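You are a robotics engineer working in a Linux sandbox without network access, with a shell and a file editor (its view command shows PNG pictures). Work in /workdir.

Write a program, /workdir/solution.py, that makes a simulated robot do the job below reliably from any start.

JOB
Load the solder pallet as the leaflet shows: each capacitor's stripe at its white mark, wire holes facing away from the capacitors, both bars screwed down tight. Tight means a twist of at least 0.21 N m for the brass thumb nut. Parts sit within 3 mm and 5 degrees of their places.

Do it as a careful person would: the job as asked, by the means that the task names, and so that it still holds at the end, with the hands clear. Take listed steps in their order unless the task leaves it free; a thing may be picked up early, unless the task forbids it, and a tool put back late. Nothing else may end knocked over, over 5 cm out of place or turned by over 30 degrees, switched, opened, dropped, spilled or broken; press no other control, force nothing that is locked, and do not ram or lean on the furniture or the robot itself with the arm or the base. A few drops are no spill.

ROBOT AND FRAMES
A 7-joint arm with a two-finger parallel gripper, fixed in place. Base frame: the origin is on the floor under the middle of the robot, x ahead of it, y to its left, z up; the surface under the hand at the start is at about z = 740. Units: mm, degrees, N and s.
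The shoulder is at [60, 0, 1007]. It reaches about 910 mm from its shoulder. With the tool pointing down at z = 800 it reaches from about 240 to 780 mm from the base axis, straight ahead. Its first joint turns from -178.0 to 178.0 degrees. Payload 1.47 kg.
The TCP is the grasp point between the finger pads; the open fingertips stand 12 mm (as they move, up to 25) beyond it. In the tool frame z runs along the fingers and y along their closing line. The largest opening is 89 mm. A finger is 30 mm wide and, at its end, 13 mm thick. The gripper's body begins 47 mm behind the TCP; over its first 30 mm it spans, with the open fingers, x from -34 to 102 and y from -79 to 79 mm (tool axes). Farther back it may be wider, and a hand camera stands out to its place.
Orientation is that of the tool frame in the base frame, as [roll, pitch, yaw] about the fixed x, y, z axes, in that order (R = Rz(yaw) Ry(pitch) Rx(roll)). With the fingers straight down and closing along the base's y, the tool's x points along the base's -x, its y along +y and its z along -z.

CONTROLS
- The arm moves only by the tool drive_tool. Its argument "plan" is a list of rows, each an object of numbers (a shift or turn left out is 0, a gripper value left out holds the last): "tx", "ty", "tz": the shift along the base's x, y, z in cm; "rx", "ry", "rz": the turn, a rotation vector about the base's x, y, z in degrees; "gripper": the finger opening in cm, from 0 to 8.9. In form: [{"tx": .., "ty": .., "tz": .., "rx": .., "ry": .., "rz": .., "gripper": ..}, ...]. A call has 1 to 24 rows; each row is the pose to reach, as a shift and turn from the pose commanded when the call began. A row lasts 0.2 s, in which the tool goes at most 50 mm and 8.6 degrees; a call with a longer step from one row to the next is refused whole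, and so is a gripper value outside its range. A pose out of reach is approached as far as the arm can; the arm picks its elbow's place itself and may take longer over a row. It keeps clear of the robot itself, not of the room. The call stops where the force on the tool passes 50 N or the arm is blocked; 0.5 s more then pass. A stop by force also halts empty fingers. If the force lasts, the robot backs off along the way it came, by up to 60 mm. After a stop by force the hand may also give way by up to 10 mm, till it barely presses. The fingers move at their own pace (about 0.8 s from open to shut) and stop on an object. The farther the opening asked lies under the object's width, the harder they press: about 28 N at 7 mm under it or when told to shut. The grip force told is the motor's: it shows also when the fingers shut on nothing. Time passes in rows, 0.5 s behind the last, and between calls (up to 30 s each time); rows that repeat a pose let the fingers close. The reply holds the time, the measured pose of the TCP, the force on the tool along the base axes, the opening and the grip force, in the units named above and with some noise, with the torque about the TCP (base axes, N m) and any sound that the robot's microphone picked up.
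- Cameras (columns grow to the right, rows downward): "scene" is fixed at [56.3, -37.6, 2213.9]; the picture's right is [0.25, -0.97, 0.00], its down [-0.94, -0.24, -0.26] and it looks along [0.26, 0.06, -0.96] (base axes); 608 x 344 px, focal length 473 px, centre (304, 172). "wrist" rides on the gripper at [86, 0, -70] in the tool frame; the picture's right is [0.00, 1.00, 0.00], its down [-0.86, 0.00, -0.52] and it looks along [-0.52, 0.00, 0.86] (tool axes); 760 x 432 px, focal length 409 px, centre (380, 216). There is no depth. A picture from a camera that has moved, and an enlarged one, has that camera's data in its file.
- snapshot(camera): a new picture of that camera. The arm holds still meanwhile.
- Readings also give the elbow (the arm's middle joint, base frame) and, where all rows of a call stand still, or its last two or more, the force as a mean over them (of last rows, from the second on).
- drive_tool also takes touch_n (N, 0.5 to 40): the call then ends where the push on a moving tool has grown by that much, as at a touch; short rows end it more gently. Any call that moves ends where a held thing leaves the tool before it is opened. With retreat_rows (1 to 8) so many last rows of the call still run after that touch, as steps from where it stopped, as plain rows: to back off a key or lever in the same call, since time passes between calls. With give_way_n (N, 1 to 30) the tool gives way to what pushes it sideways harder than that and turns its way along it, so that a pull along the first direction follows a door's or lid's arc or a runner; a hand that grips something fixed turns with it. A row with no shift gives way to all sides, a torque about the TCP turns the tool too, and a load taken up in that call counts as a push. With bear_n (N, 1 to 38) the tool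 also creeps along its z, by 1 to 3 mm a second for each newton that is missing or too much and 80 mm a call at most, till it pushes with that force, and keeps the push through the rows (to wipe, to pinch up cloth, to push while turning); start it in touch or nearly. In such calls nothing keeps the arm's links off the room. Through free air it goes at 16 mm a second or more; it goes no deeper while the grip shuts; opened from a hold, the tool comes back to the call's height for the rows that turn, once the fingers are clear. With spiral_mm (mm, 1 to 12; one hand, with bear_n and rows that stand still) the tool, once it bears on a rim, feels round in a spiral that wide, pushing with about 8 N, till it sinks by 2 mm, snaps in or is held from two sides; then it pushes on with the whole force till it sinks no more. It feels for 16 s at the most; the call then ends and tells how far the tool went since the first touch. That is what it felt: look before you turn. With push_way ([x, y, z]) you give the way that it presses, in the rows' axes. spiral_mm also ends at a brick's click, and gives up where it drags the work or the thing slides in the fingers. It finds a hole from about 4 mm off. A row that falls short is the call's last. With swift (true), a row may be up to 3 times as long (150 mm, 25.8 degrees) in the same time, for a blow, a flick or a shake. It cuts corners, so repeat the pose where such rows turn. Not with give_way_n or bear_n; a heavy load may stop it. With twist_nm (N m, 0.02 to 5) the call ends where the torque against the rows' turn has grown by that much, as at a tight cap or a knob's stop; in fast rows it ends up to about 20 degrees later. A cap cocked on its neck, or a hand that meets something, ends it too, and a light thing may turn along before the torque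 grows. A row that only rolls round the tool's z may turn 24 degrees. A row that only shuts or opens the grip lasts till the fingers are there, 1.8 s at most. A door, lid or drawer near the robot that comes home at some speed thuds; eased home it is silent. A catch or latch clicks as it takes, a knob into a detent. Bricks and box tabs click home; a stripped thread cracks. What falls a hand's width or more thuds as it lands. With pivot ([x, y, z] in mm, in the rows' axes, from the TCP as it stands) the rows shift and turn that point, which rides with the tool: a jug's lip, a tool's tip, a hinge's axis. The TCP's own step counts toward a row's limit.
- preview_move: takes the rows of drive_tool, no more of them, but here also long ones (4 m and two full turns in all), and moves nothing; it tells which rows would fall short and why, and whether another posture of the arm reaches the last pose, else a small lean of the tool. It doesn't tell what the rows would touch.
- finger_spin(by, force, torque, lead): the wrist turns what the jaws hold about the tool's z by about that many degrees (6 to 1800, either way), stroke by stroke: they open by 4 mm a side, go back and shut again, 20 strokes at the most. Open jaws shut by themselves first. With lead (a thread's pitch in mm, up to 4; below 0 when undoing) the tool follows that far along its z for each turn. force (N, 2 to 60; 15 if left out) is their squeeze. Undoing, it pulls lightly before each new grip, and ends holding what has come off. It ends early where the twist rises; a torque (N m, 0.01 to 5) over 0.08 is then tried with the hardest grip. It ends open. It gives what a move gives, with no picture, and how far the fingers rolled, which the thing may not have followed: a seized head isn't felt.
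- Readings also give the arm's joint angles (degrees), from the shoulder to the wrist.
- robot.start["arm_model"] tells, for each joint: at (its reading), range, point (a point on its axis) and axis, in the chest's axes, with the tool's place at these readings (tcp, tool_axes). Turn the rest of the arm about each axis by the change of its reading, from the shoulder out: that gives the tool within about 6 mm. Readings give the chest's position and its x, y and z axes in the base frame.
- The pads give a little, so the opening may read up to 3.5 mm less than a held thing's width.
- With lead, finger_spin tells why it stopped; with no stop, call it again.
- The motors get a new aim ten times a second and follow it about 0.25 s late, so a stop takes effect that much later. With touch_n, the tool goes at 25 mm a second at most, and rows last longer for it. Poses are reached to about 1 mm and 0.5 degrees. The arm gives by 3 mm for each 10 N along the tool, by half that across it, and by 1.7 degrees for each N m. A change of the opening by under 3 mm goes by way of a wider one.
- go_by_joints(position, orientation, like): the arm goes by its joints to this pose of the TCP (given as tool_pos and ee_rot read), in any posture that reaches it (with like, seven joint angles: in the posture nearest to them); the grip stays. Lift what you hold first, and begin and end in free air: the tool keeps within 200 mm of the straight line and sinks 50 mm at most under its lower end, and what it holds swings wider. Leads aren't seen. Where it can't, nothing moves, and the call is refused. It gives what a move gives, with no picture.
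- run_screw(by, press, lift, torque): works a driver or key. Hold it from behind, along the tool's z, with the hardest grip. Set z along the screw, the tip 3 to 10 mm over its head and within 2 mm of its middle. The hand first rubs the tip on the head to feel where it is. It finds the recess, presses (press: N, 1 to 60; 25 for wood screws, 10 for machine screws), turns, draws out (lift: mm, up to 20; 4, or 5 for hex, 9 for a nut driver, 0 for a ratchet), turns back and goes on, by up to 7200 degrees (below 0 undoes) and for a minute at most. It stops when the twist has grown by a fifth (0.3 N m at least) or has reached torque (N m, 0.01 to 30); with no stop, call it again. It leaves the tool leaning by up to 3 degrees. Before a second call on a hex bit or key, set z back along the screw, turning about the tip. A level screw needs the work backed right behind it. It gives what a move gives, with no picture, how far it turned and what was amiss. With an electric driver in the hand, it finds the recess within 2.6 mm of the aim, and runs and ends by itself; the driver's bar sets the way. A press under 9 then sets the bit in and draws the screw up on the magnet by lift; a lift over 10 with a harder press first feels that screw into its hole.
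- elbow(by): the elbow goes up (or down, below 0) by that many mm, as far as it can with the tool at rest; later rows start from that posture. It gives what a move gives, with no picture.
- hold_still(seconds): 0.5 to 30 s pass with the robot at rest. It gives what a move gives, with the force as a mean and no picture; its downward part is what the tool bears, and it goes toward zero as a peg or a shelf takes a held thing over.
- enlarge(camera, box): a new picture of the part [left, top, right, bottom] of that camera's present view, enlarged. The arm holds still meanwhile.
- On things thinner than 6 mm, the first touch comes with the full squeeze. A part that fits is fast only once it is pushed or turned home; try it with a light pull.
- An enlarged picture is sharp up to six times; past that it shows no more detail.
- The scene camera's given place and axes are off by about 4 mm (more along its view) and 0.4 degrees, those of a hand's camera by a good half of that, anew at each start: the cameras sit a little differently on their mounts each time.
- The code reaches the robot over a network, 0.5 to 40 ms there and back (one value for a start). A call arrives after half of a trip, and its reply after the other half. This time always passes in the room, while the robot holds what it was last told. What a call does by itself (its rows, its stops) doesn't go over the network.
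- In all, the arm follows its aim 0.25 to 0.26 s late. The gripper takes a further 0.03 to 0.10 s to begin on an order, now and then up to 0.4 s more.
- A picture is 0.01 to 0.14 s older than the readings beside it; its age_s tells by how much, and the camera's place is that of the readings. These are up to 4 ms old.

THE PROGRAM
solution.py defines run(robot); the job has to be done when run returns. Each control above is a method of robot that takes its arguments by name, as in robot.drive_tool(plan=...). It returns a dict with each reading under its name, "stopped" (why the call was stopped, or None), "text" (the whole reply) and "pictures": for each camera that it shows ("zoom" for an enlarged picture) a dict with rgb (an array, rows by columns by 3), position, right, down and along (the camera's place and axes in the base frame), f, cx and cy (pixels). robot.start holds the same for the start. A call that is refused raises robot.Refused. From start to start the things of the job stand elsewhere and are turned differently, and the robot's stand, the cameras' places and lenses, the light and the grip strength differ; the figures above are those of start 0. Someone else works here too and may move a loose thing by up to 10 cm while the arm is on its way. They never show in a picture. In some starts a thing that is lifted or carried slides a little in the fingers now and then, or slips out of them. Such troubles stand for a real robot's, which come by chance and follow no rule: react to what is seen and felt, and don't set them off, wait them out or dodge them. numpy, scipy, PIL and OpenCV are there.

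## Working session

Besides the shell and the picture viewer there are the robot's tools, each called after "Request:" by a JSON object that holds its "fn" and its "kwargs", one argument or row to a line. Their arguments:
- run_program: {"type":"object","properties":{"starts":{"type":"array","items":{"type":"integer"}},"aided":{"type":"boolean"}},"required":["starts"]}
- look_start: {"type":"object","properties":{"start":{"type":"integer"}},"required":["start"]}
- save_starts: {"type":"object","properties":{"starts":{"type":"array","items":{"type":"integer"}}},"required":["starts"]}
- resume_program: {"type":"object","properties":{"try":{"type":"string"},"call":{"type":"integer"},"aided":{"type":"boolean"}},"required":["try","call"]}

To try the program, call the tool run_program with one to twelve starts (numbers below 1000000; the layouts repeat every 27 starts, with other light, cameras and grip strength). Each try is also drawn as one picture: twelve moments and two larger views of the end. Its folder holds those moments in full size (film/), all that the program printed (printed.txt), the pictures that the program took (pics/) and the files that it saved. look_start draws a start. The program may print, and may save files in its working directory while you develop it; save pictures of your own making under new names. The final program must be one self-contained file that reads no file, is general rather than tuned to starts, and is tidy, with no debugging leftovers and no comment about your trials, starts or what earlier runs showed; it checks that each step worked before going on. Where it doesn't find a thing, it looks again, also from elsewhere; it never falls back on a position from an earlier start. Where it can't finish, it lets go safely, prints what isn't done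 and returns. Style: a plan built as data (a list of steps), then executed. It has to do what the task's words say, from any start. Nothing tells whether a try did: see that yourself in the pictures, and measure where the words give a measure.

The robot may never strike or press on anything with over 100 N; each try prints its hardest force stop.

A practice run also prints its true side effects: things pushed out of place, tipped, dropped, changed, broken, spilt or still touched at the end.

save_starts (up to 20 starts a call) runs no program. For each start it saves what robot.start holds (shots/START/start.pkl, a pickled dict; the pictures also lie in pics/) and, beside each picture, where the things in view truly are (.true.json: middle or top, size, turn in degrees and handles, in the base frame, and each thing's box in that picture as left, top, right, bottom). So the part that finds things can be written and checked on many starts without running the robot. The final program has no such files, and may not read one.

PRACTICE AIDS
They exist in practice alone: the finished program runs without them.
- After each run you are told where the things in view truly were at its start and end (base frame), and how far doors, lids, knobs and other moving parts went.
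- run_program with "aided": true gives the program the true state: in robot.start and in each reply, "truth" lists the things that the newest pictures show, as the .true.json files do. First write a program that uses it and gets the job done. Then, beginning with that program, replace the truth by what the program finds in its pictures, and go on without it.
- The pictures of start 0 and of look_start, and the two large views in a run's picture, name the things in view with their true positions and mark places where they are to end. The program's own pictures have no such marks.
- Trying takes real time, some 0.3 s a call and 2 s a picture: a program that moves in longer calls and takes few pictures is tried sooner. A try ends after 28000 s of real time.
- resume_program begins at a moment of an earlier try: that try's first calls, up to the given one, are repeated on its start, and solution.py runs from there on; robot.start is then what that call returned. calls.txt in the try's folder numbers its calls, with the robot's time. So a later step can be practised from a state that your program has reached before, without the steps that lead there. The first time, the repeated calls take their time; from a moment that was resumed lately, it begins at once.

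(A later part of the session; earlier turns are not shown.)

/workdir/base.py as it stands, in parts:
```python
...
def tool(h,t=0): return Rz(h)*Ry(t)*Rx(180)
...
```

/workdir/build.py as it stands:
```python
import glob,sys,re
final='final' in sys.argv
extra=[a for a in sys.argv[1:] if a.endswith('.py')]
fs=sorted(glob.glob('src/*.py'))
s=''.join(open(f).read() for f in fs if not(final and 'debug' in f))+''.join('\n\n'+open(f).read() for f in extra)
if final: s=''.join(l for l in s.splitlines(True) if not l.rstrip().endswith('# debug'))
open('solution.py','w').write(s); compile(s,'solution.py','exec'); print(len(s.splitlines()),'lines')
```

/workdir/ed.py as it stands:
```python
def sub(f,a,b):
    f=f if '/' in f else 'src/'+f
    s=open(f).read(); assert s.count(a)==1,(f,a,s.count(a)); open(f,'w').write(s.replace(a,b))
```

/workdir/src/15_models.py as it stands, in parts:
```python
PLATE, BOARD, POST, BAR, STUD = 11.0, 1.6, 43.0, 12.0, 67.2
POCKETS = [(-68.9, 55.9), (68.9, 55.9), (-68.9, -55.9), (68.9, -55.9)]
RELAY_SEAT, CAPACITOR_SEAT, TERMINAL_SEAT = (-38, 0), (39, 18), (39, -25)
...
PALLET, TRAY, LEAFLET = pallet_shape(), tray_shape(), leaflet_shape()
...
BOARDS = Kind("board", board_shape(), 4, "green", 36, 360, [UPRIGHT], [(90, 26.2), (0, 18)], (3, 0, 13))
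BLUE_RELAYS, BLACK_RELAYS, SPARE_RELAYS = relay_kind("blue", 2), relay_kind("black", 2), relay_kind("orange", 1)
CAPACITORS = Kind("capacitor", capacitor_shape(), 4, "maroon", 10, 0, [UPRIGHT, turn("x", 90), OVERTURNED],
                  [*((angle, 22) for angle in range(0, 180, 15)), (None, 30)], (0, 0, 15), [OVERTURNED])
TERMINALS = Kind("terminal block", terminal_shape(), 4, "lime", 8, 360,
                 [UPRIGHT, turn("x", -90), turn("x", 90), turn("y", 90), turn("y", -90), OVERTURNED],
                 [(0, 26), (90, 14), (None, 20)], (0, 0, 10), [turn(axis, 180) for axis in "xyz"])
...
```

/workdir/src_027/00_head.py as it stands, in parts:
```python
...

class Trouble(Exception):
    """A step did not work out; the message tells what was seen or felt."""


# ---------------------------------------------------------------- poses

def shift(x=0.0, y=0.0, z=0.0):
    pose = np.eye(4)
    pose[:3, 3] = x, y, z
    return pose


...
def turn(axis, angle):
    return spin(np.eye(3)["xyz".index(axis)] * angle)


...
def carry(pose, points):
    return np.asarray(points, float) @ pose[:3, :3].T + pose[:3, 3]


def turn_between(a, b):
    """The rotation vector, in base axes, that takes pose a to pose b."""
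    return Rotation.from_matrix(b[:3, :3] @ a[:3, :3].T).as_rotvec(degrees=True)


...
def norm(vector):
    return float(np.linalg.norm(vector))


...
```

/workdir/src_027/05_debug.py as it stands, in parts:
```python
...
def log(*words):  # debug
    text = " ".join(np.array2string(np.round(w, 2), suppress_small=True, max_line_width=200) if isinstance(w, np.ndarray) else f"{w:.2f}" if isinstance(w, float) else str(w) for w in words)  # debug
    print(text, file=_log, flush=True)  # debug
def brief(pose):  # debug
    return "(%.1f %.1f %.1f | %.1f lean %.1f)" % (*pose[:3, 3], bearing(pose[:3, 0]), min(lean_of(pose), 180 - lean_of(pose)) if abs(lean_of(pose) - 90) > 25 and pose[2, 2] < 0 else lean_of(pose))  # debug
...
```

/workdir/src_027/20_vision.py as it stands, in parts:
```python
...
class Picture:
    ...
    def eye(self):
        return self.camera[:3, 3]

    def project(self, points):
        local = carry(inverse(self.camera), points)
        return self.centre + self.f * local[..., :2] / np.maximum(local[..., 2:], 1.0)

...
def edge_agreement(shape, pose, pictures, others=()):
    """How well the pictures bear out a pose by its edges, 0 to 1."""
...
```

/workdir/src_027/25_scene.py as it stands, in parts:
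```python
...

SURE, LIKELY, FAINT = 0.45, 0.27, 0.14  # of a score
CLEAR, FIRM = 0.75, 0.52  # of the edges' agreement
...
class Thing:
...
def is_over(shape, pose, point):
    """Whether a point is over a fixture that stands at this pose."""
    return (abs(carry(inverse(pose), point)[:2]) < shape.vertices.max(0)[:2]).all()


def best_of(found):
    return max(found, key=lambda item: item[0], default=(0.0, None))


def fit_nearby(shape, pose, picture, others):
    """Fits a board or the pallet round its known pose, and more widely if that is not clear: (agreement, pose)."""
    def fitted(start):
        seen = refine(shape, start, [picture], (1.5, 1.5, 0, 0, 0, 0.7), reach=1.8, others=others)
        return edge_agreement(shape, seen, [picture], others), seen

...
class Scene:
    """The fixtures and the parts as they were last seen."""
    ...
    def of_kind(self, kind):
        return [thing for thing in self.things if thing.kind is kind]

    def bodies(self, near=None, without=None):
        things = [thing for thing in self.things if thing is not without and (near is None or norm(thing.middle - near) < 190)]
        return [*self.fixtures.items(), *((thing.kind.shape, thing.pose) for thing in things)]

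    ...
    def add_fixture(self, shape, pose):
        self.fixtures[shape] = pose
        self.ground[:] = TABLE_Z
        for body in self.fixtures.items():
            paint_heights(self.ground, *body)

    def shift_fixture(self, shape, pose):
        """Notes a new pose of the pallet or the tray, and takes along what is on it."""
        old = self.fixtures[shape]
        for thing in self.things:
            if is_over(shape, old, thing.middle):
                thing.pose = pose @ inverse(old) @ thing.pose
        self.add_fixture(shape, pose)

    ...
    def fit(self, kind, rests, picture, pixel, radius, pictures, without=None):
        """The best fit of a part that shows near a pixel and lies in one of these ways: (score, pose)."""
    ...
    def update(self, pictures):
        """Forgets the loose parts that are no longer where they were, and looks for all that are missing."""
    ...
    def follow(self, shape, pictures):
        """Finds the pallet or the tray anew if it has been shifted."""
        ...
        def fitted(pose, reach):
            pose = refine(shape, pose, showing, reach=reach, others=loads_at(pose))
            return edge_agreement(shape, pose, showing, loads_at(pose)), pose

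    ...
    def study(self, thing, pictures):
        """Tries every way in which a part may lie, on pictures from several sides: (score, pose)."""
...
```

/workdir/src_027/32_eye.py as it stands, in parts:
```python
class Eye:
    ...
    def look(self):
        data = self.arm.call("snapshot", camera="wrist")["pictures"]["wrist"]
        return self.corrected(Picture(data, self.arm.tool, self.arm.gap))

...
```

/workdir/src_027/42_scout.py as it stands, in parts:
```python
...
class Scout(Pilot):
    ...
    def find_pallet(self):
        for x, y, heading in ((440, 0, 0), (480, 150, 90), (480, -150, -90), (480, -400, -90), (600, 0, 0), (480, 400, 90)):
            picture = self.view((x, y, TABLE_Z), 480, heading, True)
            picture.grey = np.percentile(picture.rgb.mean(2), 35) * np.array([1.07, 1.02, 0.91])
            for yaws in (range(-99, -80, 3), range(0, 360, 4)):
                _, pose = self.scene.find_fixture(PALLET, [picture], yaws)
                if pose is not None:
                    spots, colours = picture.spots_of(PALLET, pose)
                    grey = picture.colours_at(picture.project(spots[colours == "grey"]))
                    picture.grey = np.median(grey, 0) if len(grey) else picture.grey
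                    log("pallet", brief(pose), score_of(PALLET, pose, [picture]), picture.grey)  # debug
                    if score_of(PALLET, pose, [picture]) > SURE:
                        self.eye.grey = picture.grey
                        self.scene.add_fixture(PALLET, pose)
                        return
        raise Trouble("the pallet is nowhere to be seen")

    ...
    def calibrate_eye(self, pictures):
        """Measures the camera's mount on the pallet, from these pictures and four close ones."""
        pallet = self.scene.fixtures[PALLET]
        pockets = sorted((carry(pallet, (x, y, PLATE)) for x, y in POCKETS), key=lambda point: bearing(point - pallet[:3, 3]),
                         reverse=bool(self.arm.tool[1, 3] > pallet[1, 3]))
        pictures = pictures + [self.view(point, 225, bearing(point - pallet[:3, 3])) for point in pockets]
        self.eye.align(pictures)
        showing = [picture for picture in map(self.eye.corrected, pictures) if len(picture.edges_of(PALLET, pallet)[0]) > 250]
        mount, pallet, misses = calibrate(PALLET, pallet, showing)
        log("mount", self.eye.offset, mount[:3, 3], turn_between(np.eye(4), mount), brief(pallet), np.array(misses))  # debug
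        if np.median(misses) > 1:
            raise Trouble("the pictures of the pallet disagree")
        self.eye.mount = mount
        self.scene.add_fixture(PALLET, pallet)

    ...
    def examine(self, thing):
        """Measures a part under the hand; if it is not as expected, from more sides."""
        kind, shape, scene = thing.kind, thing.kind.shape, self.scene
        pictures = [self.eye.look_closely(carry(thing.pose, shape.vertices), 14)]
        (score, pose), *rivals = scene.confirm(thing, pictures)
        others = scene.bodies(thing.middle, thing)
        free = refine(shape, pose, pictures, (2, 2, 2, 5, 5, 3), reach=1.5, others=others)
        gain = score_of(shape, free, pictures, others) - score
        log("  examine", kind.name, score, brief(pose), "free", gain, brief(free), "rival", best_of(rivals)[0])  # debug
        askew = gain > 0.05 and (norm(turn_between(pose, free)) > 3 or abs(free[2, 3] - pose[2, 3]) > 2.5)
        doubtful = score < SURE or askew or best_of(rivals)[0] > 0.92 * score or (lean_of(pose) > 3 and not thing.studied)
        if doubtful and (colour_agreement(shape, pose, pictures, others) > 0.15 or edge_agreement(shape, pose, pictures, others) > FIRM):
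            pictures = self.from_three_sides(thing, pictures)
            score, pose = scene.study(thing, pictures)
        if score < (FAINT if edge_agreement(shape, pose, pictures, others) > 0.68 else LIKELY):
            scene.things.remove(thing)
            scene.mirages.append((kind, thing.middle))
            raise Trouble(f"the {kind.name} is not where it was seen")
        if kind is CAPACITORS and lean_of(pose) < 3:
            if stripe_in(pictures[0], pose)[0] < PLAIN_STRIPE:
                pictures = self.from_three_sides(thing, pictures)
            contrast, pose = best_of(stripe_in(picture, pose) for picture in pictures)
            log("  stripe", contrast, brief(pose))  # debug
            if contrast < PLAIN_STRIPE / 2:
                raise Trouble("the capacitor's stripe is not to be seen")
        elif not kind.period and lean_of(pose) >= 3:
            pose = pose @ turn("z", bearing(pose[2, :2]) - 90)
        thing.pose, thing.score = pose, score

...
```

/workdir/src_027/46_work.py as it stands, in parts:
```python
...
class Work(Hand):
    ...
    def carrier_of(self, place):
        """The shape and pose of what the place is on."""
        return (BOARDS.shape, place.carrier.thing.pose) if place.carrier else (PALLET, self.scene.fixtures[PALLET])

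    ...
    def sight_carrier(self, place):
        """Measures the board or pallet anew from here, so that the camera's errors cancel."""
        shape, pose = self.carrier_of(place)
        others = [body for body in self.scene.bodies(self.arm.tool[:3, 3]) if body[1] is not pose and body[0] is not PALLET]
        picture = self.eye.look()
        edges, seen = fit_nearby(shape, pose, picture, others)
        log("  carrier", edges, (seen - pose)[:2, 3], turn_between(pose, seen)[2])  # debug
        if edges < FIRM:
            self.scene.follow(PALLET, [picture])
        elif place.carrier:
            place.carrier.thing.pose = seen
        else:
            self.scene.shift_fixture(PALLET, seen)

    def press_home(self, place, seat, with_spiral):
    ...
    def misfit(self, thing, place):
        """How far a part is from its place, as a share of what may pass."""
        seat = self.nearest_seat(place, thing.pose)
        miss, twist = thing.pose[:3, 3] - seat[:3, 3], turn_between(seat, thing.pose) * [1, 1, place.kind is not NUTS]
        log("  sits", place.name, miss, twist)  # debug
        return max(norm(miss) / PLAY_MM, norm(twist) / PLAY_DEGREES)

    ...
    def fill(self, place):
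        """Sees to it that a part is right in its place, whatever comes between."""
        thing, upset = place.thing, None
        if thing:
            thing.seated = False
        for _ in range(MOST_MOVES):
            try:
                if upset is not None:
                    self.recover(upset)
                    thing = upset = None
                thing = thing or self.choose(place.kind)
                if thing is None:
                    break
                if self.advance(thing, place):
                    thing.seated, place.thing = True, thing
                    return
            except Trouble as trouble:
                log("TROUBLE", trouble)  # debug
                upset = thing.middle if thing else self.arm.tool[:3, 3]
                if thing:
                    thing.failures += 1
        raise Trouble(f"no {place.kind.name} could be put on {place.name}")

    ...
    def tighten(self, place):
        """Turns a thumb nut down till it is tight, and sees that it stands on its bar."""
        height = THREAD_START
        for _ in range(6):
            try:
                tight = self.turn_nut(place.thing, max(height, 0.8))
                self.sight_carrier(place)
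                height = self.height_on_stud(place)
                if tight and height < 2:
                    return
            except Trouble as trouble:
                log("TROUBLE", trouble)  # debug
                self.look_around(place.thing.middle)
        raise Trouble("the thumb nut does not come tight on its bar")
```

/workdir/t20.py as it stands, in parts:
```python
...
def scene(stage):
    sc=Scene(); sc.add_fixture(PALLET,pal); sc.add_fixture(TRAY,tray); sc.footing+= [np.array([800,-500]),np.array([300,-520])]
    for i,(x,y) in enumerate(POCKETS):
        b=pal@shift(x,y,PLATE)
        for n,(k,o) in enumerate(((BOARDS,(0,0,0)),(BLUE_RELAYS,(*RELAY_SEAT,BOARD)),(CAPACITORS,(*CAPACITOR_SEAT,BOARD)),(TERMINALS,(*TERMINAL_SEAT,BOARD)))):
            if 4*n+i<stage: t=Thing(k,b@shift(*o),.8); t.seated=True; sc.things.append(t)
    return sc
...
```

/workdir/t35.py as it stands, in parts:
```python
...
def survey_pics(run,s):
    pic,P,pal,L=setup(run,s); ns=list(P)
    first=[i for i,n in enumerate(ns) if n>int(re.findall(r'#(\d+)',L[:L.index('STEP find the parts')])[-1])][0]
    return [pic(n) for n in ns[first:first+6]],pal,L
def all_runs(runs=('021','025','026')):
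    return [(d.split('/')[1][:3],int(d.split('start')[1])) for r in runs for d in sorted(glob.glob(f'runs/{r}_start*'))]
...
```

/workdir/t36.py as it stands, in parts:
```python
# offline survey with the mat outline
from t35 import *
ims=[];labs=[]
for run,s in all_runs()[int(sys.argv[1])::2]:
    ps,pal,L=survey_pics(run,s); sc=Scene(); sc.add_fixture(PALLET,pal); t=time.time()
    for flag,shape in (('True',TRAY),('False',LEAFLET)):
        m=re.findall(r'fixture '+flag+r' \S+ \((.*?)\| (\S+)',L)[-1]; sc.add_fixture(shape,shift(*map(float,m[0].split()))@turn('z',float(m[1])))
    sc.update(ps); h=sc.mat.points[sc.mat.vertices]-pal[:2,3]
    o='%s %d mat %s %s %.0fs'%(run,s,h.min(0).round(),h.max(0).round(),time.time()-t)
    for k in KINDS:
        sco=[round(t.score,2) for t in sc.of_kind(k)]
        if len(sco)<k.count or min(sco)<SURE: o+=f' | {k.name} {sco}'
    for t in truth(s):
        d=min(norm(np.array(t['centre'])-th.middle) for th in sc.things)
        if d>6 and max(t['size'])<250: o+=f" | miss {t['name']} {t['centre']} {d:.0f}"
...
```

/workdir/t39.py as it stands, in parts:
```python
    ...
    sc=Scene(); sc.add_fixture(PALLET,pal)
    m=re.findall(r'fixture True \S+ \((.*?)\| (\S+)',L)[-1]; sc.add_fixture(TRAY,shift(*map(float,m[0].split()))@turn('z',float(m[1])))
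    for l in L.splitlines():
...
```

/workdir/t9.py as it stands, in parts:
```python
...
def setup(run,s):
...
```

```bash
cd /workdir && export OMP_NUM_THREADS=1 OPENBLAS_NUM_THREADS=1 && python - <<'E'
from ed import sub
sub('00_head.py','''class Trouble(Exception):
    """A step did not work out; the message tells what was seen or felt."""
''','''class Trouble(Exception):
    """A move did not work out; the message tells what was seen or felt."""


class Defeat(Exception):
    """A step cannot be done, whatever is tried."""
''')
sub('46_work.py','''        shape, pose = self.carrier_of(place)
        others = [body for body in self.scene.bodies(self.arm.tool[:3, 3]) if body[1] is not pose and body[0] is not PALLET]
        picture = self.eye.look()
        edges, seen = fit_nearby(shape, pose, picture, others)
        log("  carrier", edges, (seen - pose)[:2, 3], turn_between(pose, seen)[2])  # debug
        if edges < FIRM:
            self.scene.follow(PALLET, [picture])
        elif place.carrier:
            place.carrier.thing.pose = seen
        else:
            self.scene.shift_fixture(PALLET, seen)
''','''        def fitted():
            shape, pose = self.carrier_of(place)
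            others = [body for body in self.scene.bodies(self.arm.tool[:3, 3]) if body[1] is not pose and body[0] is not PALLET]
            return fit_nearby(shape, pose, picture, others)

        picture = self.eye.look()
        edges, seen = fitted()
        log("  carrier", edges, (seen - self.carrier_of(place)[1])[:2, 3], turn_between(self.carrier_of(place)[1], seen)[2])  # debug
        if edges < CLEAR or norm(seen - self.carrier_of(place)[1]) > 3:
            self.scene.follow(PALLET, [picture])
            edges, seen = best_of([(edges, seen), fitted()])
            log("  CARRIER", edges, (seen - self.carrier_of(place)[1])[:2, 3], turn_between(self.carrier_of(place)[1], seen)[2])  # debug
        if place.carrier:
            board = place.carrier.thing
            board.pose = seen if edges >= FIRM else board.pose
            board.seated = edges >= FIRM and self.misfit(board, place.carrier) < 2.5
            if not board.seated:
                raise Trouble(f"the board is not in {place.carrier.name}")
        elif edges >= FIRM:
            self.scene.shift_fixture(PALLET, seen)
''')
sub('46_work.py','''        thing, upset = place.thing, None
        if thing:
''','''        thing, upset = place.thing if place.thing in self.scene.things else None, None
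        if thing:
''')
sub('46_work.py','''                    thing = upset = None
                thing = thing or''','''                    thing = upset = None
                if place.carrier and not place.carrier.thing.seated:
                    self.fill(place.carrier)
                thing = thing or''')
sub('46_work.py','raise Trouble(f"no {place.kind.name} could be put','raise Defeat(f"no {place.kind.name} could be put')
sub('46_work.py','raise Trouble("the thumb nut does not come tight','raise Defeat("the thumb nut does not come tight')
sub('42_scout.py','raise Trouble("the pallet is nowhere to be seen")','raise Defeat("the pallet is nowhere to be seen")')
sub('42_scout.py','raise Trouble("the pictures of the pallet disagree")','raise Defeat("the pictures of the pallet disagree")')
sub('42_scout.py','''        if score < (FAINT if edge_agreement(shape, pose, pictures, others) > 0.68 else LIKELY):
''','''        least = AMID_CLUTTER if is_over(PALLET, scene.fixtures[PALLET], carry(pose, shape.middle)) else LIKELY
        if score < (FAINT if edge_agreement(shape, pose, pictures, others) > 0.68 else least):
''')
sub('25_scene.py','SURE, LIKELY, FAINT = 0.45, 0.27, 0.14  # of a score','SURE, AMID_CLUTTER, LIKELY, FAINT = 0.45, 0.38, 0.27, 0.14  # of a score')
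E
python build.py && python chk.py | grep -v "unused local"; cat > t41.py <<'E'
# replay examine's decision for the mirages of 027/158
from t35 import *
pic,P,pal,L=setup('027',158); n=0; ns=list(P)
sc=Scene(); sc.add_fixture(PALLET,pal)
boards=[Thing(BOARDS,pal@shift(x,y,PLATE),1) for x,y in POCKETS]
loads=[Thing(k,b.pose@shift(*seat,BOARD),1) for b in boards for k,seat in ((BLUE_RELAYS,RELAY_SEAT),(CAPACITORS,CAPACITOR_SEAT))]
for n,pt in ((538,(415.9,71.1,763.9)),(552,(407,83,765)),(574,(373,63.9,763.9))):
    sc.things=boards+loads; i=ns.index(n); ps=[pic(k) for k in ns[i:i+3]]; pt=np.array(pt)
    s0,pose=sc.fit(TERMINALS,TERMINALS.rests,ps[0],ps[0].project(pt),18,ps[:1]); th=Thing(TERMINALS,pose,s0); sc.things.append(th)
    s,pose=sc.study(th,ps); print(n,ns[i:i+3],'%.2f study %.2f edges %.2f'%(s0,s,edge_agreement(TERMINALS.shape,pose,ps,sc.bodies(th.middle,th))),brief(pose),flush=True)
ps,pal,L=survey_pics('027',158); sc=Scene(); sc.add_fixture(PALLET,pal)
for flag,shape in (('True',TRAY),('False',LEAFLET)):
    m=re.findall(r'fixture '+flag+r' \S+ \((.*?)\| (\S+)',L)[-1]; sc.add_fixture(shape,shift(*map(float,m[0].split()))@turn('z',float(m[1])))
sc.update(ps); print([(round(t.score,2),brief(t.pose)) for t in sc.of_kind(TERMINALS)])
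E
python t41.py
```

```text
2108 lines
unused {'run', '_pickle'}
unused methods set()
538 [538, 541, 544] 0.25 study 0.09 edges 0.27 (409.7 47.7 751.0 | -111.8 lean 0.0)
552 [552, 554, 557] 0.31 study 0.25 edges 0.47 (377.4 104.3 763.9 | -92.2 lean 90.0)
574 [574, 576, 580] 0.22 study 0.20 edges 0.44 (379.8 76.5 763.9 | -39.6 lean 90.0)
[(0.81, '(350.2 387.5 752.0 | 43.0 lean 0.0)'), (0.75, '(578.6 479.4 740.0 | -106.1 lean 0.0)'), (0.76, '(377.1 459.7 740.0 | -53.8 lean 0.0)'), (0.45, '(456.4 -419.0 752.9 | -153.1 lean 90.0)')]
```

```bash
cd /workdir && export OMP_NUM_THREADS=1 OPENBLAS_NUM_THREADS=1 && sed -i "s/def all_runs(runs=('021','025','026'))/def all_runs(runs=('021','025','026','027'))/" t35.py && (timeout 560 python t36.py 0 > o1.txt 2>&1 &) ; timeout 560 python t36.py 1 > o2.txt 2>&1; sleep 10; cat o1.txt o2.txt | sed 's/ spots.*//; s/mat \[.*\] \[[^]]*\] \([0-9]*s\)/\1/' | cut -c1-220
```

```text
021 104 7s | capacitor [0.63, 0.62, 0.63, 0.39] least inland 17
021 107 6s least inland -7
021 111 11s | capacitor [0.39, 0.74, 0.71, 0.73] | miss capacitor [522.0, 233.0, 756.0] 9 least inland 11
021 117 6s least inland 36
021 130 8s | capacitor [0.32, 0.77, 0.71, 0.68] | miss capacitor [579.0, 137.0, 755.0] 7 least inland 7
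021 90 7s least inland 36
025 103 10s | capacitor [0.33, 0.79, 0.71, 0.7] | miss capacitor [579.0, 137.0, 755.0] 9 least inland 6
025 113 7s least inland 17
025 115 8s least inland 4
025 119 9s least inland 2
025 121 8s | miss black power relay [451.0, 284.0, 767.0] 9 least inland -4
025 61 8s least inland 5
026 122 10s | miss black power relay [669.0, 332.0, 767.0] 7 least inland 2
026 125 8s least inland 2
026 127 7s least inland 3
026 129 8s least inland 13
026 135 7s least inland 3
026 139 6s least inland 19
027 140 7s | capacitor [0.67, 0.59, 0.64, 0.35] least inland 17
027 143 6s least inland 27
027 147 7s least inland 9
027 150 7s least inland 32
027 158 13s | capacitor [0.63, 0.66, 0.71, 0.44] | miss terminal block [585.0, 159.0, 750.0] 72 least inland 18
027 163 8s | capacitor [0.63, 0.4, 0.61, 0.66] least inland -0
021 106 7s | capacitor [0.69, 0.62, 0.39, 0.72] least inland 0
021 110 6s least inland 64
021 112 6s least inland 19
021 118 5s least inland 0
021 61 6s least inland 4
021 91 7s | bar [0.38, np.float64(0.58)] least inland 1
025 109 11s | capacitor [0.56, 0.59, 0.39, 0.64] least inland 0
025 114 7s least inland -2
025 116 7s least inland 29
025 120 8s least inland 8
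025 123 9s least inland 31
025 91 9s least inland 1
026 124 8s least inland 6
026 126 7s least inland 6
026 128 9s | capacitor [0.6, 0.65, 0.72, 0.36] least inland 5
026 132 8s least inland 12
026 138 13s | capacitor [0.38, 0.59, 0.55, 0.57] | miss capacitor [522.0, 233.0, 756.0] 11 least inland 12
026 157 8s | capacitor [0.33, 0.59, 0.59, 0.54] | miss capacitor [579.0, 137.0, 755.0] 7 least inland 7
027 141 6s least inland -2
027 145 6s least inland 1
027 148 6s least inland -4
027 152 6s least inland 1
027 160 9s | miss black power relay [544.0, 417.0, 767.0] 7 least inland -0
027 165 8s | capacitor [0.39, 0.76, 0.7, 0.74] | miss capacitor [522.0, 233.0, 756.0] 9 least inland 11
```

```bash
cd /workdir && python build.py
```

```text
2108 lines
```

Request:
{"fn": "run_program", "kwargs": {
  "starts": [158,166,167,168,169,172,177,179,182,184,185,186]
}}

```text
start 158: the program ran to its end; ended at 1569 s after 767 calls; force stops 0; side effects: none; picture: runs/028_start158/film.png
truly, at the start (base frame, mm): small circuit board middle [330.0, -366.0, 753.0], turned -91.0 degrees; small circuit board middle [311.0, -209.0, 753.0], turned -96.0 degrees; small circuit board middle [451.0, -389.0, 753.0], turned -102.0 degrees; small circuit board middle [444.0, -239.0, 753.0], turned -102.0 degrees; blue power relay middle [515.0, 457.0, 755.0], turned -152.0 degrees; blue power relay middle [439.0, 244.0, 767.0], turned -15.0 degrees; black power relay middle [281.0, 421.0, 755.0], turned -18.0 degrees; black power relay middle [432.0, 468.0, 755.0], turned -172.0 degrees; capacitor middle [636.0, 208.0, 755.0], turned -86.0 degrees; capacitor middle [592.0, 305.0, 767.0], turned -74.0 degrees; capacitor middle [547.0, 293.0, 767.0], turned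 -89.0 degrees; capacitor middle [370.0, 311.0, 767.0], turned -100.0 degrees; terminal block middle [585.0, 159.0, 750.0], turned -46.0 degrees; terminal block middle [375.0, 460.0, 750.0], turned -55.0 degrees; terminal block middle [577.0, 480.0, 750.0], turned -105.0 degrees; terminal block middle [348.0, 388.0, 762.0], turned 43.0 degrees
truly, at the end (base frame, mm): small circuit board middle [371.0, 90.0, 764.0], turned -90.0 degrees; small circuit board middle [483.0, 89.0, 764.0], turned -90.0 degrees; small circuit board middle [370.0, -49.0, 764.0], turned -90.0 degrees; small circuit board middle [483.0, -48.0, 764.0], turned -90.0 degrees; blue power relay middle [484.0, -10.0, 768.0], turned 90.0 degrees; blue power relay middle [483.0, 127.0, 768.0], turned 90.0 degrees; black power relay middle [371.0, 127.0, 768.0], turned 90.0 degrees; black power relay middle [370.0, -12.0, 768.0], turned 90.0 degrees; capacitor middle [388.0, -88.0, 768.0], turned -90.0 degrees; capacitor middle [390.0, 51.0, 768.0], turned -90.0 degrees; capacitor middle [502.0, -87.0, 768.0], turned -91.0 degrees; capacitor middle [500.0, 50.0, 768.0], turned -90.0 degrees; terminal block middle [458.0, 51.0, 763.0], turned -91.0 degrees; terminal block middle [346.0, 51.0, 763.0], turned -90.0 degrees; terminal block middle [345.0, -89.0, 763.0], turned -90.0 degrees; terminal block middle [459.0, -87.0, 763.0], turned -90.0 degrees

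start 166: the program ran to its end; ended at 1284 s after 611 calls; force stops 0; side effects: none; picture: runs/028_start166/film.png
truly, at the start (base frame, mm): small circuit board middle [411.0, -403.0, 753.0], turned 79.0 degrees; small circuit board middle [720.0, -482.0, 753.0], turned 94.0 degrees; small circuit board middle [540.0, -414.0, 753.0], turned -81.0 degrees; small circuit board middle [532.0, -261.0, 753.0], turned -87.0 degrees; blue power relay middle [586.0, 394.0, 755.0], turned -169.0 degrees; blue power relay middle [485.0, 424.0, 755.0], turned 169.0 degrees; black power relay middle [381.0, 309.0, 755.0], turned 4.0 degrees; black power relay middle [701.0, 409.0, 755.0], turned -175.0 degrees; capacitor middle [700.0, 227.0, 767.0], turned -31.0 degrees; capacitor middle [592.0, 177.0, 767.0], turned -129.0 degrees; capacitor middle [574.0, 235.0, 767.0], turned -174.0 degrees; capacitor middle [514.0, 177.0, 767.0], turned -1.0 degrees; terminal block middle [395.0, 174.0, 750.0], turned -11.0 degrees; terminal block middle [488.0, 310.0, 762.0], turned 120.0 degrees; terminal block middle [654.0, 397.0, 750.0], turned 56.0 degrees; terminal block middle [477.0, 184.0, 762.0], turned 11.0 degrees
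truly, at the end (base frame, mm): small circuit board middle [471.0, 38.0, 764.0], turned -90.0 degrees; small circuit board middle [471.0, -99.0, 764.0], turned -90.0 degrees; small circuit board middle [583.0, -99.0, 764.0], turned -90.0 degrees; small circuit board middle [583.0, 39.0, 764.0], turned -90.0 degrees; blue power relay middle [583.0, 77.0, 768.0], turned 90.0 degrees; blue power relay middle [584.0, -61.0, 768.0], turned -90.0 degrees; black power relay middle [471.0, 77.0, 768.0], turned 90.0 degrees; black power relay middle [471.0, -61.0, 768.0], turned -90.0 degrees; capacitor middle [489.0, -138.0, 768.0], turned -90.0 degrees; capacitor middle [601.0, -138.0, 768.0], turned -90.0 degrees; capacitor middle [489.0, -1.0, 768.0], turned -90.0 degrees; capacitor middle [601.0, 1.0, 768.0], turned -89.0 degrees; terminal block middle [559.0, -138.0, 763.0], turned -90.0 degrees; terminal block middle [447.0, -1.0, 763.0], turned -90.0 degrees; terminal block middle [446.0, -138.0, 763.0], turned -90.0 degrees; terminal block middle [558.0, 0.0, 763.0], turned -90.0 degrees

start 167: the program ran to its end; ended at 1431 s after 704 calls; force stops 0; side effects: none; picture: runs/028_start167/film.png
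truly, at the start (base frame, mm): small circuit board middle [369.0, -529.0, 753.0], turned 77.0 degrees; small circuit board middle [382.0, -331.0, 753.0], turned -95.0 degrees; small circuit board middle [505.0, -479.0, 753.0], turned -94.0 degrees; small circuit board middle [496.0, -328.0, 753.0], turned -93.0 degrees; blue power relay middle [605.0, 360.0, 755.0], turned -114.0 degrees; blue power relay middle [733.0, 292.0, 755.0], turned -17.0 degrees; black power relay middle [432.0, 346.0, 755.0], turned 163.0 degrees; black power relay middle [708.0, 220.0, 755.0], turned 84.0 degrees; capacitor middle [597.0, 201.0, 767.0], turned -70.0 degrees; capacitor middle [543.0, 131.0, 767.0], turned -94.0 degrees; capacitor middle [439.0, 122.0, 767.0], turned -48.0 degrees; capacitor middle [329.0, 110.0, 755.0], turned 122.0 degrees; terminal block middle [341.0, 321.0, 750.0], turned 37.0 degrees; terminal block middle [386.0, 191.0, 762.0], turned 165.0 degrees; terminal block middle [649.0, 61.0, 750.0], turned 34.0 degrees; terminal block middle [384.0, 150.0, 762.0], turned -21.0 degrees
truly, at the end (base frame, mm): small circuit board middle [421.0, -149.0, 764.0], turned -90.0 degrees; small circuit board middle [534.0, -149.0, 764.0], turned -90.0 degrees; small circuit board middle [421.0, -11.0, 764.0], turned -90.0 degrees; small circuit board middle [533.0, -12.0, 764.0], turned -90.0 degrees; blue power relay middle [534.0, -110.0, 768.0], turned 90.0 degrees; blue power relay middle [534.0, 26.0, 768.0], turned 90.0 degrees; black power relay middle [421.0, -111.0, 768.0], turned -91.0 degrees; black power relay middle [422.0, 27.0, 768.0], turned -90.0 degrees; capacitor middle [439.0, -188.0, 768.0], turned -91.0 degrees; capacitor middle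 [552.0, -188.0, 768.0], turned -90.0 degrees; capacitor middle [552.0, -51.0, 768.0], turned -90.0 degrees; capacitor middle [439.0, -50.0, 768.0], turned -90.0 degrees; terminal block middle [396.0, -188.0, 763.0], turned -90.0 degrees; terminal block middle [397.0, -50.0, 763.0], turned -90.0 degrees; terminal block middle [509.0, -51.0, 763.0], turned -90.0 degrees; terminal block middle [509.0, -187.0, 763.0], turned -90.0 degrees

start 168: the program ran to its end; ended at 1278 s after 635 calls; force stops 0; side effects: none; picture: runs/028_start168/film.png
truly, at the start (base frame, mm): small circuit board middle [328.0, -293.0, 753.0], turned -85.0 degrees; small circuit board middle [330.0, -113.0, 753.0], turned -86.0 degrees; small circuit board middle [443.0, -278.0, 753.0], turned -101.0 degrees; small circuit board middle [443.0, -124.0, 753.0], turned -83.0 degrees; blue power relay middle [267.0, 462.0, 755.0], turned -34.0 degrees; blue power relay middle [616.0, 574.0, 755.0], turned 103.0 degrees; black power relay middle [337.0, 554.0, 755.0], turned -87.0 degrees; black power relay middle [673.0, 514.0, 755.0], turned 119.0 degrees; capacitor middle [574.0, 383.0, 767.0], turned -60.0 degrees; capacitor middle [481.0, 397.0, 767.0], turned -125.0 degrees; capacitor middle [420.0, 397.0, 767.0], turned -30.0 degrees; capacitor middle [325.0, 400.0, 767.0], turned -115.0 degrees; terminal block middle [261.0, 524.0, 750.0], turned -67.0 degrees; terminal block middle [532.0, 337.0, 762.0], turned 132.0 degrees; terminal block middle [664.0, 126.0, 750.0], turned -169.0 degrees; terminal block middle [687.0, 421.0, 750.0], turned -125.0 degrees
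truly, at the end (base frame, mm): small circuit board middle [371.0, 51.0, 764.0], turned -90.0 degrees; small circuit board middle [484.0, 51.0, 764.0], turned -90.0 degrees; small circuit board middle [371.0, 189.0, 764.0], turned -90.0 degrees; small circuit board middle [483.0, 189.0, 764.0], turned -90.0 degrees; blue power relay middle [483.0, 227.0, 768.0], turned 90.0 degrees; blue power relay middle [484.0, 89.0, 768.0], turned -90.0 degrees; black power relay middle [372.0, 228.0, 768.0], turned 90.0 degrees; black power relay middle [371.0, 89.0, 768.0], turned -90.0 degrees; capacitor middle [390.0, 12.0, 768.0], turned -90.0 degrees; capacitor middle [502.0, 12.0, 768.0], turned -90.0 degrees; capacitor middle [501.0, 151.0, 768.0], turned -91.0 degrees; capacitor middle [389.0, 151.0, 768.0], turned -90.0 degrees; terminal block middle [346.0, 12.0, 763.0], turned -90.0 degrees; terminal block middle [459.0, 12.0, 763.0], turned -90.0 degrees; terminal block middle [457.0, 151.0, 763.0], turned -90.0 degrees; terminal block middle [346.0, 151.0, 763.0], turned -90.0 degrees

start 169: the program ran to its end; ended at 1256 s after 632 calls; force stops 0; side effects: none; picture: runs/028_start169/film.png
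truly, at the start (base frame, mm): small circuit board middle [319.0, -483.0, 753.0], turned 93.0 degrees; small circuit board middle [323.0, -330.0, 753.0], turned -112.0 degrees; small circuit board middle [435.0, -602.0, 753.0], turned 102.0 degrees; small circuit board middle [453.0, -354.0, 753.0], turned -104.0 degrees; blue power relay middle [267.0, 57.0, 755.0], turned -177.0 degrees; blue power relay middle [536.0, 376.0, 755.0], turned 50.0 degrees; black power relay middle [381.0, 347.0, 755.0], turned -81.0 degrees; black power relay middle [663.0, 223.0, 755.0], turned 157.0 degrees; capacitor middle [573.0, 129.0, 767.0], turned 141.0 degrees; capacitor middle [492.0, 211.0, 767.0], turned -125.0 degrees; capacitor middle [418.0, 193.0, 767.0], turned 104.0 degrees; capacitor middle [322.0, 283.0, 767.0], turned 168.0 degrees; terminal block middle [503.0, 271.0, 762.0], turned -68.0 degrees; terminal block middle [363.0, 207.0, 762.0], turned 107.0 degrees; terminal block middle [655.0, 14.0, 750.0], turned -179.0 degrees; terminal block middle [485.0, 130.0, 762.0], turned 99.0 degrees
truly, at the end (base frame, mm): small circuit board middle [371.0, -11.0, 764.0], turned -90.0 degrees; small circuit board middle [483.0, -11.0, 764.0], turned -90.0 degrees; small circuit board middle [371.0, -149.0, 764.0], turned -90.0 degrees; small circuit board middle [483.0, -149.0, 764.0], turned -90.0 degrees; blue power relay middle [483.0, 27.0, 768.0], turned 90.0 degrees; blue power relay middle [483.0, -111.0, 768.0], turned -90.0 degrees; black power relay middle [371.0, -111.0, 768.0], turned 90.0 degrees; black power relay middle [371.0, 27.0, 768.0], turned -90.0 degrees; capacitor middle [501.0, -49.0, 768.0], turned -91.0 degrees; capacitor middle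 [388.0, -50.0, 768.0], turned -90.0 degrees; capacitor middle [502.0, -188.0, 768.0], turned -90.0 degrees; capacitor middle [389.0, -188.0, 768.0], turned -91.0 degrees; terminal block middle [346.0, -188.0, 763.0], turned -91.0 degrees; terminal block middle [346.0, -50.0, 763.0], turned -90.0 degrees; terminal block middle [458.0, -188.0, 763.0], turned -90.0 degrees; terminal block middle [458.0, -50.0, 763.0], turned -90.0 degrees

start 172: the program ran to its end; ended at 1308 s after 617 calls; force stops 0; side effects: none; picture: runs/028_start172/film.png
truly, at the start (base frame, mm): small circuit board middle [334.0, -287.0, 753.0], turned -89.0 degrees; small circuit board middle [312.0, -117.0, 753.0], turned -88.0 degrees; small circuit board middle [474.0, -288.0, 753.0], turned -80.0 degrees; small circuit board middle [440.0, -125.0, 753.0], turned -103.0 degrees; blue power relay middle [290.0, 551.0, 755.0], turned -98.0 degrees; blue power relay middle [644.0, 304.0, 755.0], turned 84.0 degrees; black power relay middle [418.0, 559.0, 755.0], turned 23.0 degrees; black power relay middle [540.0, 563.0, 755.0], turned -107.0 degrees; capacitor middle [553.0, 411.0, 767.0], turned -70.0 degrees; capacitor middle [492.0, 411.0, 767.0], turned -125.0 degrees; capacitor middle [407.0, 421.0, 767.0], turned 91.0 degrees; capacitor middle [322.0, 424.0, 767.0], turned 122.0 degrees; terminal block middle [281.0, 334.0, 750.0], turned 106.0 degrees; terminal block middle [649.0, 136.0, 750.0], turned -143.0 degrees; terminal block middle [275.0, 251.0, 750.0], turned -105.0 degrees; hold-down bar middle [705.0, -210.0, 746.0], turned 1.0 degrees
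truly, at the end (base frame, mm): small circuit board middle [370.0, 52.0, 764.0], turned -90.0 degrees; small circuit board middle [483.0, 51.0, 764.0], turned -90.0 degrees; small circuit board middle [371.0, 189.0, 764.0], turned -90.0 degrees; small circuit board middle [482.0, 189.0, 764.0], turned -90.0 degrees; blue power relay middle [483.0, 90.0, 768.0], turned 90.0 degrees; blue power relay middle [482.0, 227.0, 768.0], turned -90.0 degrees; black power relay middle [371.0, 227.0, 768.0], turned -90.0 degrees; black power relay middle [370.0, 90.0, 768.0], turned 90.0 degrees; capacitor middle [389.0, 149.0, 768.0], turned -91.0 degrees; capacitor middle [500.0, 150.0, 768.0], turned -90.0 degrees; capacitor middle [501.0, 13.0, 768.0], turned -90.0 degrees; capacitor middle [388.0, 13.0, 768.0], turned -90.0 degrees; terminal block middle [347.0, 150.0, 763.0], turned -90.0 degrees; terminal block middle [345.0, 13.0, 763.0], turned -90.0 degrees; terminal block middle [458.0, 13.0, 763.0], turned -89.0 degrees; terminal block middle [457.0, 150.0, 763.0], turned -90.0 degrees

start 177: the program ran to its end; ended at 1470 s after 710 calls; force stops 0; side effects: none; picture: runs/028_start177/film.png
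truly, at the start (base frame, mm): small circuit board middle [410.0, -271.0, 753.0], turned 93.0 degrees; small circuit board middle [411.0, -117.0, 753.0], turned -89.0 degrees; small circuit board middle [551.0, -270.0, 753.0], turned -94.0 degrees; small circuit board middle [538.0, -115.0, 753.0], turned -92.0 degrees; blue power relay middle [395.0, 553.0, 755.0], turned -60.0 degrees; blue power relay middle [706.0, 234.0, 755.0], turned -164.0 degrees; black power relay middle [784.0, 395.0, 755.0], turned -85.0 degrees; black power relay middle [742.0, 330.0, 755.0], turned -129.0 degrees; capacitor middle [629.0, 403.0, 767.0], turned -110.0 degrees; capacitor middle [597.0, 349.0, 767.0], turned -49.0 degrees; capacitor middle [455.0, 414.0, 767.0], turned -136.0 degrees; capacitor middle [411.0, 371.0, 767.0], turned 66.0 degrees; terminal block middle [474.0, 582.0, 750.0], turned 171.0 degrees; terminal block middle [554.0, 326.0, 762.0], turned -115.0 degrees; terminal block middle [422.0, 283.0, 747.0], turned 179.0 degrees; terminal block middle [590.0, 567.0, 750.0], turned 142.0 degrees
truly, at the end (base frame, mm): small circuit board middle [472.0, 51.0, 764.0], turned -90.0 degrees; small circuit board middle [583.0, 51.0, 764.0], turned -90.0 degrees; small circuit board middle [471.0, 189.0, 764.0], turned -90.0 degrees; small circuit board middle [583.0, 189.0, 764.0], turned -90.0 degrees; blue power relay middle [583.0, 89.0, 768.0], turned 89.0 degrees; blue power relay middle [584.0, 227.0, 768.0], turned 90.0 degrees; black power relay middle [472.0, 89.0, 768.0], turned 90.0 degrees; black power relay middle [471.0, 227.0, 768.0], turned 90.0 degrees; capacitor middle [600.0, 12.0, 768.0], turned -90.0 degrees; capacitor middle [602.0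, 151.0, 768.0], turned -91.0 degrees; capacitor middle [490.0, 151.0, 768.0], turned -90.0 degrees; capacitor middle [490.0, 12.0, 768.0], turned -90.0 degrees; terminal block middle [446.0, 150.0, 763.0], turned -90.0 degrees; terminal block middle [558.0, 151.0, 763.0], turned -89.0 degrees; terminal block middle [447.0, 12.0, 763.0], turned -90.0 degrees; terminal block middle [558.0, 12.0, 763.0], turned -90.0 degrees

start 179: the program ran to its end; ended at 2373 s after 856 calls; force stops 0; side effects: terminal on the floor; picture: runs/028_start179/film.png
truly, at the start (base frame, mm): small circuit board middle [287.0, -417.0, 753.0], turned -91.0 degrees; small circuit board middle [265.0, -269.0, 753.0], turned -100.0 degrees; small circuit board middle [399.0, -428.0, 753.0], turned -79.0 degrees; small circuit board middle [382.0, -265.0, 753.0], turned -81.0 degrees; blue power relay middle [461.0, 407.0, 755.0], turned -103.0 degrees; blue power relay middle [502.0, 328.0, 767.0], turned 107.0 degrees; black power relay middle [531.0, 404.0, 755.0], turned 165.0 degrees; black power relay middle [626.0, 281.0, 755.0], turned 163.0 degrees; capacitor middle [604.0, 216.0, 755.0], turned 18.0 degrees; capacitor middle [438.0, 278.0, 767.0], turned 76.0 degrees; capacitor middle [379.0, 280.0, 767.0], turned 12.0 degrees; capacitor middle [321.0, 261.0, 767.0], turned -100.0 degrees; terminal block middle [620.0, 78.0, 750.0], turned -152.0 degrees; terminal block middle [351.0, 421.0, 750.0], turned -108.0 degrees; terminal block middle [215.0, 45.0, 750.0], turned -95.0 degrees; terminal block middle [228.0, 378.0, 750.0], turned -180.0 degrees
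truly, at the end (base frame, mm): small circuit board middle [321.0, 40.0, 764.0], turned -90.0 degrees; small circuit board middle [432.0, -98.0, 764.0], turned -90.0 degrees; small circuit board middle [322.0, -99.0, 764.0], turned -90.0 degrees; small circuit board middle [433.0, 39.0, 764.0], turned -90.0 degrees; blue power relay middle [432.0, -60.0, 768.0], turned 90.0 degrees; blue power relay middle [433.0, 77.0, 768.0], turned -90.0 degrees; black power relay middle [322.0, -61.0, 768.0], turned 90.0 degrees; black power relay middle [321.0, 78.0, 768.0], turned -90.0 degrees; capacitor middle [340.0, -138.0, 768.0], turned -91.0 degrees; capacitor middle [339.0, 1.0, 768.0], turned -89.0 degrees; capacitor middle [450.0, -138.0, 768.0], turned -89.0 degrees; capacitor middle [451.0, 0.0, 768.0], turned -90.0 degrees; terminal block middle [620.0, 78.0, 750.0], turned -152.0 degrees; terminal block middle [351.0, 421.0, 750.0], turned -108.0 degrees; terminal block middle [228.0, 378.0, 750.0], turned -180.0 degrees; hold-down bar middle [682.0, -301.0, 746.0], turned -85.0 degrees
Stopped: no terminal block could be put on the far left board.
Not done: put a terminal block on the far left board; put a terminal block on the far right board; put a terminal block on the near left board; put a terminal block on the near right board; check the parts on the boards; put a bar on the left posts; put a bar on the right posts; put a thumb nut on the left stud; screw down the nut on the left stud; put a thumb nut on the right stud; screw down the nut on the right stud; check the parts beside the bars; take the hand away.

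start 182: the program ran to its end; ended at 1332 s after 663 calls; force stops 0; side effects: none; picture: runs/028_start182/film.png
truly, at the start (base frame, mm): small circuit board middle [366.0, -356.0, 753.0], turned -82.0 degrees; small circuit board middle [376.0, -173.0, 753.0], turned -79.0 degrees; small circuit board middle [485.0, -332.0, 753.0], turned -96.0 degrees; small circuit board middle [491.0, -164.0, 753.0], turned -88.0 degrees; blue power relay middle [454.0, 509.0, 755.0], turned 17.0 degrees; blue power relay middle [622.0, 414.0, 767.0], turned -85.0 degrees; black power relay middle [713.0, 433.0, 755.0], turned -156.0 degrees; black power relay middle [628.0, 494.0, 755.0], turned 63.0 degrees; capacitor middle [594.0, 278.0, 767.0], turned 43.0 degrees; capacitor middle [559.0, 352.0, 767.0], turned -124.0 degrees; capacitor middle [405.0, 417.0, 767.0], turned 65.0 degrees; capacitor middle [345.0, 426.0, 755.0], turned 124.0 degrees; terminal block middle [318.0, 319.0, 750.0], turned -55.0 degrees; terminal block middle [434.0, 332.0, 762.0], turned -89.0 degrees; terminal block middle [657.0, 33.0, 750.0], turned 33.0 degrees; terminal block middle [692.0, 515.0, 750.0], turned -54.0 degrees
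truly, at the end (base frame, mm): small circuit board middle [421.0, 1.0, 764.0], turned -90.0 degrees; small circuit board middle [534.0, 1.0, 764.0], turned -90.0 degrees; small circuit board middle [421.0, 139.0, 764.0], turned -90.0 degrees; small circuit board middle [533.0, 140.0, 764.0], turned -90.0 degrees; blue power relay middle [534.0, 39.0, 768.0], turned -90.0 degrees; blue power relay middle [534.0, 177.0, 768.0], turned 90.0 degrees; black power relay middle [422.0, 177.0, 768.0], turned 90.0 degrees; black power relay middle [421.0, 39.0, 768.0], turned -91.0 degrees; capacitor middle [552.0, 101.0, 768.0], turned -90.0 degrees; capacitor middle [552.0, -38.0, 768.0], turned -89.0 degrees; capacitor middle [440.0, 101.0, 768.0], turned -89.0 degrees; capacitor middle [439.0, -38.0, 768.0], turned -91.0 degrees; terminal block middle [397.0, 101.0, 763.0], turned -90.0 degrees; terminal block middle [509.0, -38.0, 763.0], turned -90.0 degrees; terminal block middle [509.0, 101.0, 763.0], turned -90.0 degrees; terminal block middle [396.0, -37.0, 763.0], turned -90.0 degrees

start 184: the program ran to its end; ended at 1681 s after 784 calls; force stops 0; side effects: none; picture: runs/028_start184/film.png
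truly, at the start (base frame, mm): small circuit board middle [481.0, -559.0, 753.0], turned -8.0 degrees; small circuit board middle [432.0, -291.0, 753.0], turned -98.0 degrees; small circuit board middle [544.0, -418.0, 753.0], turned -93.0 degrees; small circuit board middle [542.0, -270.0, 753.0], turned -87.0 degrees; blue power relay middle [751.0, 329.0, 755.0], turned 150.0 degrees; blue power relay middle [370.0, 377.0, 755.0], turned 3.0 degrees; black power relay middle [472.0, 408.0, 755.0], turned -21.0 degrees; black power relay middle [697.0, 123.0, 755.0], turned -36.0 degrees; capacitor middle [610.0, 258.0, 767.0], turned 153.0 degrees; capacitor middle [579.0, 137.0, 755.0], turned -121.0 degrees; capacitor middle [531.0, 261.0, 767.0], turned -30.0 degrees; capacitor middle [507.0, 200.0, 767.0], turned -142.0 degrees; terminal block middle [695.0, 317.0, 762.0], turned 62.0 degrees; terminal block middle [734.0, 190.0, 750.0], turned 95.0 degrees; terminal block middle [723.0, 51.0, 750.0], turned 80.0 degrees; terminal block middle [449.0, 279.0, 762.0], turned 88.0 degrees
truly, at the end (base frame, mm): small circuit board middle [470.0, -99.0, 764.0], turned -90.0 degrees; small circuit board middle [583.0, -98.0, 764.0], turned -90.0 degrees; small circuit board middle [471.0, 40.0, 764.0], turned -90.0 degrees; small circuit board middle [583.0, 39.0, 764.0], turned -90.0 degrees; blue power relay middle [584.0, 77.0, 768.0], turned -90.0 degrees; blue power relay middle [584.0, -60.0, 768.0], turned 90.0 degrees; black power relay middle [470.0, -61.0, 768.0], turned 90.0 degrees; black power relay middle [471.0, 78.0, 768.0], turned -90.0 degrees; capacitor middle [488.0, -138.0, 768.0], turned -91.0 degrees; capacitor middle [489.0,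 1.0, 768.0], turned -91.0 degrees; capacitor middle [601.0, -137.0, 768.0], turned -91.0 degrees; capacitor middle [601.0, 1.0, 768.0], turned -90.0 degrees; terminal block middle [445.0, -138.0, 763.0], turned -90.0 degrees; terminal block middle [559.0, -137.0, 763.0], turned -90.0 degrees; terminal block middle [558.0, 1.0, 763.0], turned -90.0 degrees; terminal block middle [446.0, 1.0, 763.0], turned -90.0 degrees

start 185: the program ran to its end; ended at 1307 s after 667 calls; force stops 0; side effects: none; picture: runs/028_start185/film.png
truly, at the start (base frame, mm): small circuit board middle [330.0, -366.0, 753.0], turned -91.0 degrees; small circuit board middle [311.0, -209.0, 753.0], turned -96.0 degrees; small circuit board middle [451.0, -389.0, 753.0], turned -102.0 degrees; small circuit board middle [444.0, -239.0, 753.0], turned -102.0 degrees; blue power relay middle [515.0, 457.0, 755.0], turned -152.0 degrees; blue power relay middle [439.0, 244.0, 767.0], turned -15.0 degrees; black power relay middle [281.0, 421.0, 755.0], turned -18.0 degrees; black power relay middle [432.0, 468.0, 755.0], turned -172.0 degrees; capacitor middle [636.0, 208.0, 755.0], turned -86.0 degrees; capacitor middle [592.0, 305.0, 767.0], turned -74.0 degrees; capacitor middle [547.0, 293.0, 767.0], turned -89.0 degrees; capacitor middle [370.0, 311.0, 767.0], turned -100.0 degrees; terminal block middle [585.0, 159.0, 750.0], turned -46.0 degrees; terminal block middle [375.0, 460.0, 750.0], turned -55.0 degrees; terminal block middle [577.0, 480.0, 750.0], turned -105.0 degrees; terminal block middle [348.0, 388.0, 762.0], turned 43.0 degrees
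truly, at the end (base frame, mm): small circuit board middle [370.0, 89.0, 764.0], turned -90.0 degrees; small circuit board middle [483.0, 89.0, 764.0], turned -90.0 degrees; small circuit board middle [370.0, -49.0, 764.0], turned -90.0 degrees; small circuit board middle [483.0, -49.0, 764.0], turned -90.0 degrees; blue power relay middle [483.0, -12.0, 768.0], turned 90.0 degrees; blue power relay middle [483.0, 127.0, 768.0], turned 90.0 degrees; black power relay middle [370.0, 128.0, 768.0], turned 90.0 degrees; black power relay middle [371.0, -10.0, 768.0], turned 90.0 degrees; capacitor middle [501.0, 51.0, 768.0], turned -87.0 degrees; capacitor middle [389.0, -87.0, 768.0], turned -90.0 degrees; capacitor middle [388.0, 51.0, 768.0], turned -90.0 degrees; capacitor middle [501.0, -89.0, 768.0], turned -90.0 degrees; terminal block middle [458.0, 50.0, 763.0], turned -90.0 degrees; terminal block middle [344.0, 50.0, 763.0], turned -90.0 degrees; terminal block middle [346.0, -88.0, 763.0], turned -90.0 degrees; terminal block middle [458.0, -89.0, 763.0], turned -90.0 degrees

start 186: the program ran to its end; ended at 1320 s after 648 calls; force stops 0; side effects: none; picture: runs/028_start186/film.png
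truly, at the start (base frame, mm): small circuit board middle [451.0, -446.0, 753.0], turned 34.0 degrees; small circuit board middle [384.0, -170.0, 753.0], turned -81.0 degrees; small circuit board middle [807.0, -260.0, 753.0], turned 125.0 degrees; small circuit board middle [493.0, -192.0, 753.0], turned -85.0 degrees; blue power relay middle [500.0, 520.0, 755.0], turned 8.0 degrees; blue power relay middle [438.0, 496.0, 755.0], turned -2.0 degrees; black power relay middle [695.0, 489.0, 755.0], turned 104.0 degrees; black power relay middle [417.0, 284.0, 767.0], turned 122.0 degrees; capacitor middle [565.0, 454.0, 767.0], turned 13.0 degrees; capacitor middle [540.0, 355.0, 767.0], turned -126.0 degrees; capacitor middle [479.0, 356.0, 767.0], turned -31.0 degrees; capacitor middle [372.0, 375.0, 767.0], turned -37.0 degrees; terminal block middle [338.0, 262.0, 750.0], turned 42.0 degrees; terminal block middle [531.0, 294.0, 762.0], turned -58.0 degrees; terminal block middle [325.0, 469.0, 750.0], turned 69.0 degrees; terminal block middle [705.0, 89.0, 750.0], turned -10.0 degrees
truly, at the end (base frame, mm): small circuit board middle [422.0, 1.0, 764.0], turned -90.0 degrees; small circuit board middle [533.0, 139.0, 764.0], turned -90.0 degrees; small circuit board middle [421.0, 140.0, 764.0], turned -90.0 degrees; small circuit board middle [533.0, 2.0, 764.0], turned -90.0 degrees; blue power relay middle [534.0, 39.0, 768.0], turned -90.0 degrees; blue power relay middle [533.0, 177.0, 768.0], turned -90.0 degrees; black power relay middle [422.0, 39.0, 768.0], turned -91.0 degrees; black power relay middle [422.0, 178.0, 768.0], turned -90.0 degrees; capacitor middle [440.0, -38.0, 768.0], turned -90.0 degrees; capacitor middle [552.0, -37.0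, 768.0], turned -89.0 degrees; capacitor middle [551.0, 99.0, 768.0], turned -90.0 degrees; capacitor middle [439.0, 101.0, 768.0], turned -90.0 degrees; terminal block middle [397.0, -38.0, 763.0], turned -90.0 degrees; terminal block middle [508.0, -38.0, 763.0], turned -90.0 degrees; terminal block middle [397.0, 101.0, 763.0], turned -90.0 degrees; terminal block middle [508.0, 99.0, 763.0], turned -90.0 degrees
```

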